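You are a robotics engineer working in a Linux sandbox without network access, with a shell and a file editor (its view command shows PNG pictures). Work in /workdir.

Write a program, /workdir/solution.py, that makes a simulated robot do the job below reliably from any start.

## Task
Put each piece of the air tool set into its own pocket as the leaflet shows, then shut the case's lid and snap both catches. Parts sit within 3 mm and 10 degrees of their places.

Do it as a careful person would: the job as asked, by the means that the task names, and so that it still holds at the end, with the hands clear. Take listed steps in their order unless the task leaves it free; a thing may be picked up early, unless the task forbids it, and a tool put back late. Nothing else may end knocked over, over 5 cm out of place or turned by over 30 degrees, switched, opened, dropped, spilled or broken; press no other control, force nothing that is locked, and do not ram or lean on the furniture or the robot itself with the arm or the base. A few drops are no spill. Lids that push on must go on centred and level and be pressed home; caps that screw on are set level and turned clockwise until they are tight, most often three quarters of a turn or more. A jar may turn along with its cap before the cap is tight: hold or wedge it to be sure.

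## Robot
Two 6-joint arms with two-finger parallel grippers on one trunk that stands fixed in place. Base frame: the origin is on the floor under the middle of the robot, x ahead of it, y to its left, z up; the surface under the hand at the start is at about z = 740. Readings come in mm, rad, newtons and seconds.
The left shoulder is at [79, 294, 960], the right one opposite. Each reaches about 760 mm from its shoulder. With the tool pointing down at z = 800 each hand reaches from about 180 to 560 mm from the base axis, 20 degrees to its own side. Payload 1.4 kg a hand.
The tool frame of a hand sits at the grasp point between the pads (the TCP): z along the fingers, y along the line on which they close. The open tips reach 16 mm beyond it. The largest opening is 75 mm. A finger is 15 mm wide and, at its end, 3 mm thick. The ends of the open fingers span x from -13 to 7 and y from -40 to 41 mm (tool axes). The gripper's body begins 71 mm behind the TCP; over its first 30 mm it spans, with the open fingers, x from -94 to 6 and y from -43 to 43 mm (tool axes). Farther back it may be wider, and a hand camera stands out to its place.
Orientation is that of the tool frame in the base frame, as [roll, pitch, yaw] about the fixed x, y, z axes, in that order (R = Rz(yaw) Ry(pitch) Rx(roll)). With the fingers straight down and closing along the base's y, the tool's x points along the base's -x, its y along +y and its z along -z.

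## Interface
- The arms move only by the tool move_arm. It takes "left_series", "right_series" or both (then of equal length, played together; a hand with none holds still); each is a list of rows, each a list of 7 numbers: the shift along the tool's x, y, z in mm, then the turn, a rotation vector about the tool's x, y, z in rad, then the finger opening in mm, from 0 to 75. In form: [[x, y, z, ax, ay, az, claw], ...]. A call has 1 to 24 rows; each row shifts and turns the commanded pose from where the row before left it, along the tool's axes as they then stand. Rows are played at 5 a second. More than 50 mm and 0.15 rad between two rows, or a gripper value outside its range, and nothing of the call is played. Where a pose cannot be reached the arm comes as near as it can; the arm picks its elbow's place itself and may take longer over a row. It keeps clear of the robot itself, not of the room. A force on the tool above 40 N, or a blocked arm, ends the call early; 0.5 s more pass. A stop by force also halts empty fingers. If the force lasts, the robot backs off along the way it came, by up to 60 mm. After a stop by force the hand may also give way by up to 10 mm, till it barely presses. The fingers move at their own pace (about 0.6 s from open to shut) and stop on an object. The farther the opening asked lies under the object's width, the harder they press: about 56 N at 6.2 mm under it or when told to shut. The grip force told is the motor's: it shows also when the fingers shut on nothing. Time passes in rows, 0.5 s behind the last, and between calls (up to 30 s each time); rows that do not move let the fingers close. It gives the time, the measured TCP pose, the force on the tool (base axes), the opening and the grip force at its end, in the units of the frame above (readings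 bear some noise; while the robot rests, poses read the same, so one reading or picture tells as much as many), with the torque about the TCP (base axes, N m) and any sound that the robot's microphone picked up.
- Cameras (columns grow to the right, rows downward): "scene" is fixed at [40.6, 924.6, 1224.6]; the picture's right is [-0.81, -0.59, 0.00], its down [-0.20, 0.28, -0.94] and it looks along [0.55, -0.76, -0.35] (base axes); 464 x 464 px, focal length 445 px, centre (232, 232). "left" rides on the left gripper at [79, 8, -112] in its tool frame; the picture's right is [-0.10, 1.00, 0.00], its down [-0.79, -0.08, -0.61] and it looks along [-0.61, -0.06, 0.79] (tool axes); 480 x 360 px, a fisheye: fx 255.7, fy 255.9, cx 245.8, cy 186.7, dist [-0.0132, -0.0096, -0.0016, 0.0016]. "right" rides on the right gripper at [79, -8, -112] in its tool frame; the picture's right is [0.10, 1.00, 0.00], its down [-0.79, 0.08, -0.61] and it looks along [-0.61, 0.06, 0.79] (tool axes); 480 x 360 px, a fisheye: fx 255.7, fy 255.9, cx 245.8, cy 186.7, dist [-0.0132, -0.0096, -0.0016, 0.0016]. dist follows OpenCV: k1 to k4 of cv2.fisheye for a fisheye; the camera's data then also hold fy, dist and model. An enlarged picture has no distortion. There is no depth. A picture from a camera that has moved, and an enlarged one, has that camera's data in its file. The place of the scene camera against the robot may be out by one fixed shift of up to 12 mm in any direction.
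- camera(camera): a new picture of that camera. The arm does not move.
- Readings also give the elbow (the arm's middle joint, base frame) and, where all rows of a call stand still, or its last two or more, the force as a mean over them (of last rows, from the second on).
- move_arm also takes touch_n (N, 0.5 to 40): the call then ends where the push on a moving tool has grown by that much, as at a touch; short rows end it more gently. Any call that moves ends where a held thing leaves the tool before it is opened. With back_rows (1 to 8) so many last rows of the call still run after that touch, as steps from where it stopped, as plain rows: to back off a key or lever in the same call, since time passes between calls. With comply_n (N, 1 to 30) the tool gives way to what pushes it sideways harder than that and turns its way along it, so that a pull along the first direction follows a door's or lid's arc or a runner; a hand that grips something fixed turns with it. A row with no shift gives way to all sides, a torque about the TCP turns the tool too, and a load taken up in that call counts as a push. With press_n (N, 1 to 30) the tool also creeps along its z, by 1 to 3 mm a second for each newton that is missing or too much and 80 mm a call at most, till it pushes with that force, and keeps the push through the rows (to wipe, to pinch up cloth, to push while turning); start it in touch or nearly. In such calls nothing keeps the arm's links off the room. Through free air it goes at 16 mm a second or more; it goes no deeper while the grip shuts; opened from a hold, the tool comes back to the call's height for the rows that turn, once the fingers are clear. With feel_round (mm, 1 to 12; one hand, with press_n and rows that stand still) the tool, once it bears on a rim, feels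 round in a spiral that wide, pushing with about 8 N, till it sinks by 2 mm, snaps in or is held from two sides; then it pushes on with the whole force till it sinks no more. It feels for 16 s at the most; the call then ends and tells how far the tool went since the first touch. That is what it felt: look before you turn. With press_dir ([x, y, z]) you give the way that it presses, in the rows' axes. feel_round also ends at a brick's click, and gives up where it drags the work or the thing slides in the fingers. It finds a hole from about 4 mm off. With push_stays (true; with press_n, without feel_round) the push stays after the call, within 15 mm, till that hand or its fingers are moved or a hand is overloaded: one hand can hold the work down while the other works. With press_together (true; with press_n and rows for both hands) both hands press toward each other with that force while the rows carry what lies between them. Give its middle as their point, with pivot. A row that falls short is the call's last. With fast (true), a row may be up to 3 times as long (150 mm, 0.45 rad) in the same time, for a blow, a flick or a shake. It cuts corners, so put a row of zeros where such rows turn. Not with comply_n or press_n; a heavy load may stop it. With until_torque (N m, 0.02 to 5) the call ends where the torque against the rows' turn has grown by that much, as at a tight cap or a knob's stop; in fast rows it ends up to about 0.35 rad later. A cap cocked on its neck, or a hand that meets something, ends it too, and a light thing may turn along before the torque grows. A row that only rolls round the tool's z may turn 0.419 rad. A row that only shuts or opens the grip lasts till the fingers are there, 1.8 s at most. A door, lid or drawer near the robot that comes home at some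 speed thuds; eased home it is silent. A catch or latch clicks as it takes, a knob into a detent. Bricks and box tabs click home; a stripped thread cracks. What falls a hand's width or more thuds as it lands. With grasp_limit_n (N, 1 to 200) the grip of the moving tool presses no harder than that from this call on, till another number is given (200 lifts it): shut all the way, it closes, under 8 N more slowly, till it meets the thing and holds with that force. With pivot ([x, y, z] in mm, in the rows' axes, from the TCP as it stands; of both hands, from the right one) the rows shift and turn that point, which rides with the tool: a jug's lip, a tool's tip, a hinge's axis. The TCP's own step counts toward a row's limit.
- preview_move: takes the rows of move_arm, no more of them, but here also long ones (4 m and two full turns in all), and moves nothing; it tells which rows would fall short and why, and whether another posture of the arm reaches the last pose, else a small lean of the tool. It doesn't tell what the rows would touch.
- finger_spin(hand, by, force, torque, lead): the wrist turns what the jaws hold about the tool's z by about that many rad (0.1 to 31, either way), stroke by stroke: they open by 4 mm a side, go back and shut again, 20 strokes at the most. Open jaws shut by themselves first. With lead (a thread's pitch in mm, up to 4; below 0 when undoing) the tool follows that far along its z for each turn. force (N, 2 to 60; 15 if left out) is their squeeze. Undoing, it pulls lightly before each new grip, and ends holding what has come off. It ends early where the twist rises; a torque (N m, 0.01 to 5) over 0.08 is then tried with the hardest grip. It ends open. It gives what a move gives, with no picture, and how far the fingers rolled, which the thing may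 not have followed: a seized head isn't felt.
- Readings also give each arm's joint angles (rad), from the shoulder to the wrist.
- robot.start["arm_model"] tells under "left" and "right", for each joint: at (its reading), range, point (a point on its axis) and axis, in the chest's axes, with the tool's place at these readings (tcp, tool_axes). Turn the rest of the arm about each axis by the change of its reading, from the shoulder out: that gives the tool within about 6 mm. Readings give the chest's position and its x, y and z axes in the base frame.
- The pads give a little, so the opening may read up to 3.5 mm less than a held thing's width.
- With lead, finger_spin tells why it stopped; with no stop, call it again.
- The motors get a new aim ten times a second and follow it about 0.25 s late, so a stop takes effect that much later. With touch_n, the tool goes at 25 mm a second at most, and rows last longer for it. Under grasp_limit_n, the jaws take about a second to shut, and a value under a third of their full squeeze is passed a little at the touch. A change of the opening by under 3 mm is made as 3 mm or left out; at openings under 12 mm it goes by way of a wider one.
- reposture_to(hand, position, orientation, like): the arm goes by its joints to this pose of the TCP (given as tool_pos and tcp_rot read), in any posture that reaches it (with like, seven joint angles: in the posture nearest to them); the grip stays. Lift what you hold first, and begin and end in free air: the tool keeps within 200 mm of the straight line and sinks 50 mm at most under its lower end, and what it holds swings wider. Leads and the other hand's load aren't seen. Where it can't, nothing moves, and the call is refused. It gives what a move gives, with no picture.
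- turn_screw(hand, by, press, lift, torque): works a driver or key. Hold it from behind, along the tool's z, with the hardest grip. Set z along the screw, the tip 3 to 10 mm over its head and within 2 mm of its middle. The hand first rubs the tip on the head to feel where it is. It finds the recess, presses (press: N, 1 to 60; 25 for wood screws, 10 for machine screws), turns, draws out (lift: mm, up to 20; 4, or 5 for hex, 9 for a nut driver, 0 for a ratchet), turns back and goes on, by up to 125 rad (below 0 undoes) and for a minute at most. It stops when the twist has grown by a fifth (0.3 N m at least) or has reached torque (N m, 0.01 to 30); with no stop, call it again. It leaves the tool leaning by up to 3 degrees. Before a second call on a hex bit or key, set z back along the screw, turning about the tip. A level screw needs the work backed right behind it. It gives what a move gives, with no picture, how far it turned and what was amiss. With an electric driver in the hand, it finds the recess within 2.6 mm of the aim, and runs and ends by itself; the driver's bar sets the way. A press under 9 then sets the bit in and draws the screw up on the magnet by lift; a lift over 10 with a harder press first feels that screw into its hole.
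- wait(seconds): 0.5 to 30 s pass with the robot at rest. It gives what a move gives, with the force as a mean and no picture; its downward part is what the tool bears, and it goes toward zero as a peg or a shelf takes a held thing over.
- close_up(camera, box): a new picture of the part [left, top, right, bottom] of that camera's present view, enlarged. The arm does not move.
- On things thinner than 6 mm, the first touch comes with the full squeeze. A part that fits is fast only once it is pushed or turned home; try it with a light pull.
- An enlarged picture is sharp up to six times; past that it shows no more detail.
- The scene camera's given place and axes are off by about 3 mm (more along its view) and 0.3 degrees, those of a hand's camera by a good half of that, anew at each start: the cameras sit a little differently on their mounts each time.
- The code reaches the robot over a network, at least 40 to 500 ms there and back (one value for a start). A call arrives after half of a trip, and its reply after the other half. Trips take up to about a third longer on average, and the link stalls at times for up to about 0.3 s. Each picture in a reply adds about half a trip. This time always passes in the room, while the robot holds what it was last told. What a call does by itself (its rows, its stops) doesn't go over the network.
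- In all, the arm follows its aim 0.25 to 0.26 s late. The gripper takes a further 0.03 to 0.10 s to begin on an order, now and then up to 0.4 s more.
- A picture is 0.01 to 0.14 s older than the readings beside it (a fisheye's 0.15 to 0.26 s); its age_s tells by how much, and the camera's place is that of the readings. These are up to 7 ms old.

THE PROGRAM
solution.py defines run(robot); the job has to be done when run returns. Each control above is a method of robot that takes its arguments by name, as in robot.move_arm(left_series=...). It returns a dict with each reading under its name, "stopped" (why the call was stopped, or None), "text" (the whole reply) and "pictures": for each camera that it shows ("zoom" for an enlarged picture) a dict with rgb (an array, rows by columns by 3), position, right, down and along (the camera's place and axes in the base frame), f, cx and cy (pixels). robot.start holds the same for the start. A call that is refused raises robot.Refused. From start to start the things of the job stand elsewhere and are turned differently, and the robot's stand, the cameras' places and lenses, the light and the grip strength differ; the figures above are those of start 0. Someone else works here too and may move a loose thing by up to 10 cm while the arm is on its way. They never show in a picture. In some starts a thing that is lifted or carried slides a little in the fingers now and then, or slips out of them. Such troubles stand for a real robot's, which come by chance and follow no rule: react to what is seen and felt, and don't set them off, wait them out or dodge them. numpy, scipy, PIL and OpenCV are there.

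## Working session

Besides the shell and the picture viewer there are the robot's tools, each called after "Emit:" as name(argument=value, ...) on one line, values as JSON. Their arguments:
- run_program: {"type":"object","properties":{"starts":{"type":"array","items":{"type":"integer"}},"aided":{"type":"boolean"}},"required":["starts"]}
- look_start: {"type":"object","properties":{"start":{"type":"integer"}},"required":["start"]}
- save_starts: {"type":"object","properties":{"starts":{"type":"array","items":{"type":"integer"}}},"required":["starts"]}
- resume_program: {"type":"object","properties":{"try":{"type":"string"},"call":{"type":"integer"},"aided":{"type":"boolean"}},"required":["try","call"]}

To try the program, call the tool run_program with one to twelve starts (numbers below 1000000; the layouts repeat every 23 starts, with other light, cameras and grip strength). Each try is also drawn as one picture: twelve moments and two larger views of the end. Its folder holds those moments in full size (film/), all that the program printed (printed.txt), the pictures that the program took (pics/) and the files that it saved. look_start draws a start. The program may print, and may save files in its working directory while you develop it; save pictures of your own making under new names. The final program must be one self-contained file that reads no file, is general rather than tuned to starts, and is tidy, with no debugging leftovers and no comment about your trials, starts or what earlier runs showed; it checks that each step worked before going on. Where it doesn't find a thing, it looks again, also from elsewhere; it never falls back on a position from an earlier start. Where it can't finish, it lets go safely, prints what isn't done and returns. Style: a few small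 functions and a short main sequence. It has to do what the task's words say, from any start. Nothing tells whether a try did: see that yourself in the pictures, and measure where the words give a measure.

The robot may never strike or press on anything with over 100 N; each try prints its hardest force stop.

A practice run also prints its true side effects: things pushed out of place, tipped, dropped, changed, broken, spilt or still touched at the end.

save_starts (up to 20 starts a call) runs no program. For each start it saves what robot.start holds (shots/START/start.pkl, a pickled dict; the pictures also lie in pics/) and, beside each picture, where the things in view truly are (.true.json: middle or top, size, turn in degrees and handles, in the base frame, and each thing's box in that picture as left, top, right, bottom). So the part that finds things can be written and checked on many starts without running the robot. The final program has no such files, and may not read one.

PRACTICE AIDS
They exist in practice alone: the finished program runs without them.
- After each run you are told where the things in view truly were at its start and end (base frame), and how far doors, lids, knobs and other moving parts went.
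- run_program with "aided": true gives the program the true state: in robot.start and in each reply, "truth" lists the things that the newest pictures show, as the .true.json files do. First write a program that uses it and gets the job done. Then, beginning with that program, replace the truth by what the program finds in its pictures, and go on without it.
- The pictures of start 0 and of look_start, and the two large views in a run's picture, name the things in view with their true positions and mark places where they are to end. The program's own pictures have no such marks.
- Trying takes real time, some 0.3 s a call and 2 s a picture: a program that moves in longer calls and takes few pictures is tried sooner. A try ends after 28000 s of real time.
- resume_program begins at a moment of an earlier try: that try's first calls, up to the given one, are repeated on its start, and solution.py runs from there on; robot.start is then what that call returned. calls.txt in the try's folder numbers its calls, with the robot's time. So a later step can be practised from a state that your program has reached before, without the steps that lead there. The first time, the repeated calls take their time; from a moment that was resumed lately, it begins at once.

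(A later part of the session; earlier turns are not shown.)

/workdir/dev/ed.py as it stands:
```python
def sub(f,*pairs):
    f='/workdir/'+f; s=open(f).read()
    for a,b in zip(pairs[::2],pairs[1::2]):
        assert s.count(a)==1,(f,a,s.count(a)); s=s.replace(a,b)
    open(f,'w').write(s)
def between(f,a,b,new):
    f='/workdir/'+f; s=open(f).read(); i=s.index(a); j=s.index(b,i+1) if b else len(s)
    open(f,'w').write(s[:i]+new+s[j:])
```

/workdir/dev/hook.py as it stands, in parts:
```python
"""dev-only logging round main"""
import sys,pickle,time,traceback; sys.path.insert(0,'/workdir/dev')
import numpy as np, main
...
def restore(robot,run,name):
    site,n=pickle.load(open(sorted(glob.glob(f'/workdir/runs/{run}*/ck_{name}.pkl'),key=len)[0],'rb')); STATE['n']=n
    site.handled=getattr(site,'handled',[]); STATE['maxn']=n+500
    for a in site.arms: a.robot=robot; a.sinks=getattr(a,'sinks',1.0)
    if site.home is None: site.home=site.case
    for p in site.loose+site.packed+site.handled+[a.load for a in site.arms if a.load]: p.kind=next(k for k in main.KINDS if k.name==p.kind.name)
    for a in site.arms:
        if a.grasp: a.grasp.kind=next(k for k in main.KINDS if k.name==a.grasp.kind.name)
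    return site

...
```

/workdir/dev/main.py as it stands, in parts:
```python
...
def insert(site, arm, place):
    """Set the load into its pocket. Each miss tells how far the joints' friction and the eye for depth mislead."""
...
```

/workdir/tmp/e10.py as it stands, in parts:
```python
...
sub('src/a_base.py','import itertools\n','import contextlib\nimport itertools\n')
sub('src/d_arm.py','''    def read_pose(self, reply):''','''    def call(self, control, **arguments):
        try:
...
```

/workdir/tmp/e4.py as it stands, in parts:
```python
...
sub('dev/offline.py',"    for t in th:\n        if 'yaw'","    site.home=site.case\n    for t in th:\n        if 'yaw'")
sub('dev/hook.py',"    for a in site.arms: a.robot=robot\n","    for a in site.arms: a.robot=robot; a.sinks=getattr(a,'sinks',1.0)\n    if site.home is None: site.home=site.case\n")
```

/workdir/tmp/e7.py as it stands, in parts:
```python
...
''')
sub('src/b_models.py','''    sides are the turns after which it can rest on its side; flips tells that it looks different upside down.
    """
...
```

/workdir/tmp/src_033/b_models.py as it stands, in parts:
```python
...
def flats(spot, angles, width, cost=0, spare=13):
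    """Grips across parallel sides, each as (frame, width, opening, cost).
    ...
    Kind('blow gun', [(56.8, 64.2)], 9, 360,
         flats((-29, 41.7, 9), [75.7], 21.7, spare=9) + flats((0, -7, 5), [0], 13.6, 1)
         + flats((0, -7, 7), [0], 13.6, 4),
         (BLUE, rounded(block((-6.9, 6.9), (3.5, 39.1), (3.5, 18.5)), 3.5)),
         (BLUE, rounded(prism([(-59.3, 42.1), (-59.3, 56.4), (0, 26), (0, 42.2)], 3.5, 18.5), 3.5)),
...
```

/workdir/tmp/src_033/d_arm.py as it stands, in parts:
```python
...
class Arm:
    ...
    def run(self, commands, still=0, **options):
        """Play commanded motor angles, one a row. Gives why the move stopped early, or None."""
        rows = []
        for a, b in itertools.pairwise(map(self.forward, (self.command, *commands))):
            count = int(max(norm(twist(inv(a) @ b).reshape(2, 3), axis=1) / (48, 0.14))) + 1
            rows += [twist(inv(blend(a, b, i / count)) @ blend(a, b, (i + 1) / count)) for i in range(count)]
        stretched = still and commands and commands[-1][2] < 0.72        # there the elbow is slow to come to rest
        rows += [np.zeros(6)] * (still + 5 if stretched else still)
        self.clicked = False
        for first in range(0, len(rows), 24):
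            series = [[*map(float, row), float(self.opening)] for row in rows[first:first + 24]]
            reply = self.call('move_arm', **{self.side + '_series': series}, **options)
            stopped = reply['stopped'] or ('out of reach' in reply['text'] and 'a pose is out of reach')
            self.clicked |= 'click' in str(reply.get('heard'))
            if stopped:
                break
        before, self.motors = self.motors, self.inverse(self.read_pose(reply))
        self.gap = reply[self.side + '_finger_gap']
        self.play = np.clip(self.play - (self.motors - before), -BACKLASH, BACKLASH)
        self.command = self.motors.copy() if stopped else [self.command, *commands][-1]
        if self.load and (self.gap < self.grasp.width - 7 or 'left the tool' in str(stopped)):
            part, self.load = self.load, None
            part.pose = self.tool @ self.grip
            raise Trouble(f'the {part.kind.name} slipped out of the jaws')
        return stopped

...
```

Emit:
resume_program(try="030_start1", call=155, aided=true)

```text
start 1: the program ran to its end; ended at 398 s after 0 calls; force stops 0; side effects: none; picture: runs/034_start1/film.png
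truly, at the start (base frame, mm): blow gun middle [652.0, 335.0, 751.0], turned 128.0 degrees; dial gauge middle [663.0, -10.0, 752.0], turned -78.0 degrees; thread tape roll middle [521.0, -217.0, 749.0], turned -163.0 degrees; tire chuck middle [369.0, 268.0, 749.0], turned -107.0 degrees; quick coupler middle [625.0, -122.0, 762.0], turned 101.0 degrees; hex reducer middle [561.0, -404.0, 755.0], turned -12.0 degrees; quick coupler middle [622.0, -395.0, 762.0], turned -26.0 degrees; hex reducer middle [346.0, -238.0, 755.0], turned 37.0 degrees; steel nipple middle [605.0, -195.0, 760.0], turned -5.0 degrees; steel nipple middle [354.0, 47.0, 760.0], turned 75.0 degrees; steel nipple middle [373.0, -100.0, 760.0], turned -105.0 degrees; tee connector middle [652.0, 494.0, 748.0], turned -143.0 degrees; elbow connector middle [446.0, 402.0, 748.0], turned -1.0 degrees; straight connector middle [492.0, 334.0, 748.0], turned -88.0 degrees; left case catch middle [396.0, 135.0, 757.0], turned to 60.0 degrees (shut 0.0, open 60.0); air tool case middle [502.0, 50.0, 752.0], turned -90.0 degrees
truly, at the end (base frame, mm): blow gun middle [652.0, 335.0, 751.0], turned 128.0 degrees; dial gauge middle [663.0, -10.0, 752.0], turned -78.0 degrees; thread tape roll middle [521.0, -217.0, 749.0], turned -163.0 degrees; tire chuck middle [441.0, 121.0, 768.0], turned -90.0 degrees; quick coupler middle [625.0, -122.0, 762.0], turned 101.0 degrees; hex reducer middle [561.0, -404.0, 755.0], turned -12.0 degrees; quick coupler middle [622.0, -395.0, 762.0], turned -26.0 degrees; hex reducer middle [346.0, -238.0, 755.0], turned 37.0 degrees; steel nipple middle [605.0, -195.0, 760.0], turned -5.0 degrees; steel nipple middle [354.0, 47.0, 760.0], turned 75.0 degrees;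 steel nipple middle [373.0, -100.0, 760.0], turned -105.0 degrees; tee connector middle [522.0, 91.0, 767.0], turned -90.0 degrees; elbow connector middle [478.0, 86.0, 767.0], turned -90.0 degrees; straight connector middle [473.0, 148.0, 768.0], turned -90.0 degrees; left case catch middle [395.0, 135.0, 757.0], turned to 60.0 degrees (shut 0.0, open 60.0); air tool case middle [501.0, 50.0, 752.0], turned -90.0 degrees
truly, parts that move: left case catch turns from 0 (shut) to 60 (open) degrees: 60 at the start, 60 to 60 on the way, 60 at the end; right case catch turns from 0 (shut) to 60 (open) degrees: 60 at the start, 60 to 60 on the way, 60 at the end; clear case lid turns from 0 (shut) to 108 (open) degrees: 108 at the start, 108 to 108 on the way, 108 at the end
AttributeError: 'Grasp' object has no attribute 'kind'
real 0.01 cpu 1.64 calls 155 pics 0
```

```bash
cd /workdir && cat > tmp/e1.py <<'E'
import sys; sys.path.insert(0,'/workdir/dev')
from ed import *
sub('dev/hook.py',"        if a.grasp: a.grasp.kind=","        if a.load: a.grasp.kind=")
E
./py tmp/e1.py; ./py -c "
import sys; sys.path.insert(0,'dev')
from hook import *
s=restore(None,'030_start1','155'); print(s.__dict__.keys(), s.loose[0].__dict__.keys(), s.arms[0].__dict__.keys())"
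```

```text
dict_keys(['arms', 'case', 'drawn', 'lid', 'holder', 'loose', 'packed', 'standing', 'handled', 'home']) dict_keys(['kind', 'pose', 'seat']) dict_keys(['robot', 'side', 'sign', 'base', 'lens', 'given_mount', 'errors', 'motors', 'command', 'play', 'gap', 'opening', 'load', 'grip', 'grasp', 'clicked', 'sinks'])
```

Emit:
resume_program(try="030_start1", call=155, aided=true)

```text
start 1: the program ran to its end; ended at 714 s after 136 calls; force stops 0; side effects: none; picture: runs/035_start1/film.png
truly, at the start (base frame, mm): blow gun middle [652.0, 335.0, 751.0], turned 128.0 degrees; dial gauge middle [663.0, -10.0, 752.0], turned -78.0 degrees; thread tape roll middle [521.0, -217.0, 749.0], turned -163.0 degrees; tire chuck middle [369.0, 268.0, 749.0], turned -107.0 degrees; quick coupler middle [625.0, -122.0, 762.0], turned 101.0 degrees; hex reducer middle [561.0, -404.0, 755.0], turned -12.0 degrees; quick coupler middle [622.0, -395.0, 762.0], turned -26.0 degrees; hex reducer middle [346.0, -238.0, 755.0], turned 37.0 degrees; steel nipple middle [605.0, -195.0, 760.0], turned -5.0 degrees; steel nipple middle [354.0, 47.0, 760.0], turned 75.0 degrees; steel nipple middle [373.0, -100.0, 760.0], turned -105.0 degrees; tee connector middle [652.0, 494.0, 748.0], turned -143.0 degrees; elbow connector middle [446.0, 402.0, 748.0], turned -1.0 degrees; straight connector middle [492.0, 334.0, 748.0], turned -88.0 degrees; left case catch middle [396.0, 135.0, 757.0], turned to 60.0 degrees (shut 0.0, open 60.0); air tool case middle [502.0, 50.0, 752.0], turned -90.0 degrees
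truly, at the end (base frame, mm): blow gun middle [628.0, 336.0, 751.0], turned 128.0 degrees; dial gauge middle [663.0, -10.0, 752.0], turned -78.0 degrees; thread tape roll middle [521.0, -217.0, 749.0], turned -163.0 degrees; tire chuck middle [441.0, 121.0, 768.0], turned -90.0 degrees; quick coupler middle [625.0, -122.0, 762.0], turned 101.0 degrees; hex reducer middle [561.0, -404.0, 755.0], turned -12.0 degrees; quick coupler middle [622.0, -395.0, 762.0], turned -26.0 degrees; hex reducer middle [346.0, -238.0, 755.0], turned 37.0 degrees; steel nipple middle [605.0, -195.0, 760.0], turned -5.0 degrees; steel nipple middle [354.0, 47.0, 760.0], turned 75.0 degrees; steel nipple middle [373.0, -100.0, 760.0], turned -105.0 degrees; tee connector middle [522.0, 91.0, 767.0], turned -90.0 degrees; elbow connector middle [478.0, 86.0, 767.0], turned -90.0 degrees; straight connector middle [473.0, 148.0, 768.0], turned -90.0 degrees; left case catch middle [395.0, 135.0, 757.0], turned to 60.0 degrees (shut 0.0, open 60.0); clear case lid middle [649.0, 51.0, 843.0], turned to 108.0 degrees (shut 0.0, open 108.0)
truly, parts that move: left case catch turns from 0 (shut) to 60 (open) degrees: 60 at the start, 60 to 60 on the way, 60 at the end; clear case lid turns from 0 (shut) to 108 (open) degrees: 108 at the start, 108 to 108 on the way, 108 at the end
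TRY -20 7.80 5
  held gap 7.20 grip [-1.9  0.4 -2.6 -0.  -0.1  0.3] tilt 1
  after gap 7.20 grip [-1.9  0.4 -2.6 -0.  -0.1  0.3] tilt 1
TRY -20 7.80 5
  held gap 6.40 grip [ 1.9  0.9  7.8  0.   0.6 -0.6] tilt 2
  after gap 6.40 grip [ 1.9  0.9  7.8  0.   0.6 -0.6] tilt 2
TRY -26 7.80 5
  held gap 6.80 grip [-0.3  0.6 -1.6  0.4  0.7  0. ] tilt 1
  after gap 6.80 grip [-0.3  0.6 -1.6  0.4  0.7  0. ] tilt 2
TRY -17 7.80 5
  held gap 6.80 grip [ 2.8  0.7  0.9 -0.   1.  -0.4] tilt 2
  after gap 6.80 grip [ 2.8  0.7  0.9 -0.   1.  -0.4] tilt 2
TRY -20 7.80 8
  held gap 6.80 grip [-1.8  0.6  0.3  0.3  1.7 -0. ] tilt 2
  after gap 6.80 grip [-2.6  0.6  0.5  0.5  5.1 -0.1] tilt 5
TRY -7 13.60 5
  held gap 12.80 grip [ 1.   0.5 -1.7 -0.   1.6 -0.4] tilt 2
  after gap 12.80 grip [ 1.   0.5 -1.7 -0.   1.6 -0.4] tilt 2
TRY -12 13.60 5
TROUBLE the jaws missed the blow gun
TRY -7 13.60 9
  held gap 12.80 grip [-2.   0.3 -0.3 -2.2  0.5 -2.1] tilt 2
  after gap 12.80 grip [-2.   0.3 -0.3 -2.2  0.5 -2.1] tilt 2
real 145.16 cpu 17.36 calls 291 pics 38
```

```bash
cd /workdir && export OMP_NUM_THREADS=1 OPENBLAS_NUM_THREADS=1 && cat > tmp/e1.py <<'E'
import sys; sys.path.insert(0,'/workdir/dev')
from ed import *
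sub('src/b_models.py','''         flats((-29, 41.7, 9), [75.7], 21.7, spare=9) + flats((0, -7, 5), [0], 13.6, 1)
         + flats((0, -7, 7), [0], 13.6, 4),
''','''         flats((-29, 41.7, 9), [75.7], 21.7, spare=9)
         + flats((0, -21, 3.7), [0], 7.8, 1.5)[:1] + flats((0, -29, 3.7), [0], 7.8, 3)[:3],
''')
sub('src/d_arm.py',"self.gap < self.grasp.width - 7 or","self.gap < max(self.grasp.width - 7, 3) or")
E
./py tmp/e1.py; python3 build.py dev t_full;  (./py dev/fake.py 0 1 2 3 4 5 6 7 8 9 10 12 > tmp/o1.txt & ./py dev/fake.py 13 15 16 17 22 11 14 18 19 20 21 > tmp/o2.txt; wait); cat tmp/o1.txt tmp/o2.txt | sed 's/route \[[^]]*\]//; s/ LID. (8) (-2)$//'; grep -h "gap" runs/030*/notes.txt | awk '{for(i=1;i<NF;i++) if($i=="gap" && $(i+1)>40 && $2=="load") print $(i+1)}' | sort -n | uniq -c | tr '\n' ' '
```

```text
1911 lines
0 12  str:l0 elb:l0 tee:l-15 tir:l0 blo:l-28 ste:r0 ste:r0 ste:r0 tap:r0 dia:r-28 hex:r-15 hex:r0 qui:r0 qui:r0
1 35  str:l0 elb:l0 tee:l-37>(530,463) tee:l-15 tir:l0 blo:l-37>(549,382) blo:l-15 ste:r-28 ste:r-15 ste:r-15 tap:r-28 LIDl (2) dia:r-53>(545,-255) (108) dia:r-28 hex:r-28 hex:r0 qui:r-44 qui:r-28
2 35  str:l0 elb:l0 tee:l-28 tir:l15 blo:l-37>(545,382) blo:l-15 ste:r-15 ste:r0 LIDr (15) ste:l-63>(567,305) (108) ste:l-15 tap:r-15 dia:r-28 hex:r-28 hex:r-28 qui:r0 qui:r0
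3 31  str:l0 elb:l0 tee:l-15 tir:l0 blo:l-15>(543,437) blo:l-15 ste:r0 ste:r0 LIDl (15) ste:r-44>(430,-250) (108) ste:r-15 tap:r-28 dia:r-15 hex:l-28 hex:r-15 qui:r-15 qui:r-37
4 31  str:l-15 elb:l-15 tee:r-28 tir:l0 blo:l-15>(495,327) blo:l-15 ste:r0 ste:r-37 ste:r-54>(562,-470) ste:r-15 tap:r-15 dia:r-28 hex:r-28 hex:r0 qui:r-15 qui:r-15
5 36  str:l0 elb:l0>(311,242) elb:l0 tee:l-15 tir:l15 blo:l-37>(492,279) blo:l-15 ste:r0 ste:r-15 ste:r0 tap:r-15 LIDl (15) dia:r-37>(518,-410) (108) dia:r-15 hex:r-15 hex:r0 qui:r-28 qui:r0
6 15  str:l0 elb:l-15 tee:l-15 tir:l15 blo:l-15 ste:l0 ste:r0 ste:r15 tap:r0 dia:r-28 hex:r-28 hex:r-55>(550,-195) hex:r-15 qui:r0 qui:r-15
7 11  str:l0 elb:l15 tee:l0 tir:l15 blo:l-15 ste:r-15 ste:l0 ste:r0 tap:r-15 dia:r-15 hex:r-15 hex:r0 qui:r0 qui:r0
8 12  str:l0 elb:l0 tee:l0 tir:l15 blo:l-28 ste:r-37 ste:r0 ste:r-15 tap:r-15 dia:r-28 hex:r-15 hex:r0 qui:r0 qui:r0
9 24  str:l-28 elb:l-15 tee:l-28 tir:l0 blo:l-15>(489,279) blo:l-15 ste:r-15 ste:r-15 ste:r-15 tap:r-15 dia:r-44 hex:r-28 LIDl (15) hex:r-56>(541,-250) (108) hex:r-15 qui:r-15 qui:r0
10 14  str:l-15 elb:l-15 tee:l-15 tir:l0 blo:l-44>(506,279) blo:l-15 ste:r-15 ste:r0 ste:r-15 tap:r0 dia:r0 hex:r-44 hex:r-15 qui:r-15 qui:r0
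12 30  LIDr (15) str:l-50>(532,140) elb:l-37>(296,308) (108) str:l-28 elb:l0 tee:l-15 tir:l0 blo:l-15 ste:r0 ste:r-37 ste:r-28 tap:r-15 LIDl (15) dia:r-53>(533,-465) (108) dia:r-15 hex:r-15 hex:r0 qui:r0 qui:r-15
13 19  str:l-15 elb:l-28 tee:l-44 tir:l15 blo:l-37>(563,283) blo:l-28 ste:r-28 ste:r-44 ste:r-44>(558,-360) ste:r-15 tap:r-28 dia:r-37 hex:r-28 hex:r-15 qui:r-15 qui:r-15
15 13  str:l0 elb:l0 tee:l-15 tir:l0 blo:l-15 ste:r-15 ste:r0 ste:r-15 tap:r-15 dia:r-44>(519,-310) dia:r-28 hex:r-15 hex:r0 qui:r-44 qui:r0
16 21  str:l0 LIDr (15) elb:l-53>(553,151) (108) elb:l-44 tee:l-28>(550,242) tee:l-15 tir:l0 blo:l-15 ste:r0 ste:r0 ste:r0 tap:r0 dia:r-28 hex:r-15 hex:r0 qui:r0 qui:r0
17 21  str:l-15 elb:l0 tee:l0 tir:l0 blo:l0>(469,279) blo:l-15 ste:r0 ste:r0 ste:r0 LIDl (15) tap:r-28>(550,-195) (108) tap:r-37 dia:r0 hex:r0 hex:r0 qui:r-15 qui:r0
22 49  str:l-28 elb:l0 tee:l-44 tir:l0 blo:l-44>(518,393) blo:l-15 ste:r-28 ste:r-28 ste:r-37 LIDl (15) tap:r-59>(512,-140) (108) tap:r-28 dia:r-15>(517,-149) dia:r-37 hex:r-28 hex:r-15 qui:r-15 qui:r-15
11 63  str:l-15 elb:l0 tee:l-28>(514,466) tee:l0 tir:l0 blo:l-15>(499,437) blo:l-15 ste:r-15 ste:r-15 ste:r-15 LIDl (15) tap:r-44>(566,-305) (108) tap:r-28 dia:r0>(387,-200) dia:l-37 hex:r-44 hex:r-28 qui:r-15 qui:r0
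14 35  str:l0 elb:l-15 tee:l0 tir:l0 blo:l-28>(543,382) blo:l-15 ste:r-15 ste:r0 ste:r-60>(565,-415) ste:r-15 tap:r-15 LIDl (15) dia:r-37>(435,-424) (108) dia:r-28 hex:r-15 hex:r-15 qui:r-15 qui:r-37
18 21  str:l-15 elb:l-15 tee:l-28 tir:l0 blo:l-28>(523,279) blo:l-15 ste:r-15 ste:r0 ste:r-37 tap:r-50 dia:r-28 hex:r-28 LIDl (15) hex:r-50>(530,-305) (108) hex:r-15 qui:r-15 qui:r0
19 18  str:l-15 elb:l-28 tee:l-28 tir:l0 blo:l-44 ste:r-28 ste:r-44 ste:r-28 tap:r-28 LIDl (15) dia:r-53>(573,-245) (108) dia:r-37 hex:r-28 hex:r-15 qui:r-15 qui:r-15
20 20  str:l0 elb:l-37 tee:l-15 tir:l0 blo:l-15 ste:r0 ste:r0 ste:r0 tap:r-15 dia:r-15 hex:r-28 hex:r-15 qui:r0 LIDr (15) qui:l-56>(548,195) (108) qui:l-28
21 33  str:l-56>(528,140) str:l-15 elb:l-28 tee:l-37 tir:r-44 blo:l-28>(476,224) blo:l-28 ste:r0 ste:r0 ste:r-37 tap:r-15 dia:r-28 hex:r-15 LIDl (15) hex:r-37>(528,-360) (108) hex:r-15 qui:r-54 qui:r0
      2 46.00       2 46.30       2 46.40      12 46.80       2 46.90       5 47.00       2 47.10       2 47.20       2 47.30       1 47.60       3 47.90       3 48.00       2 48.60 
```

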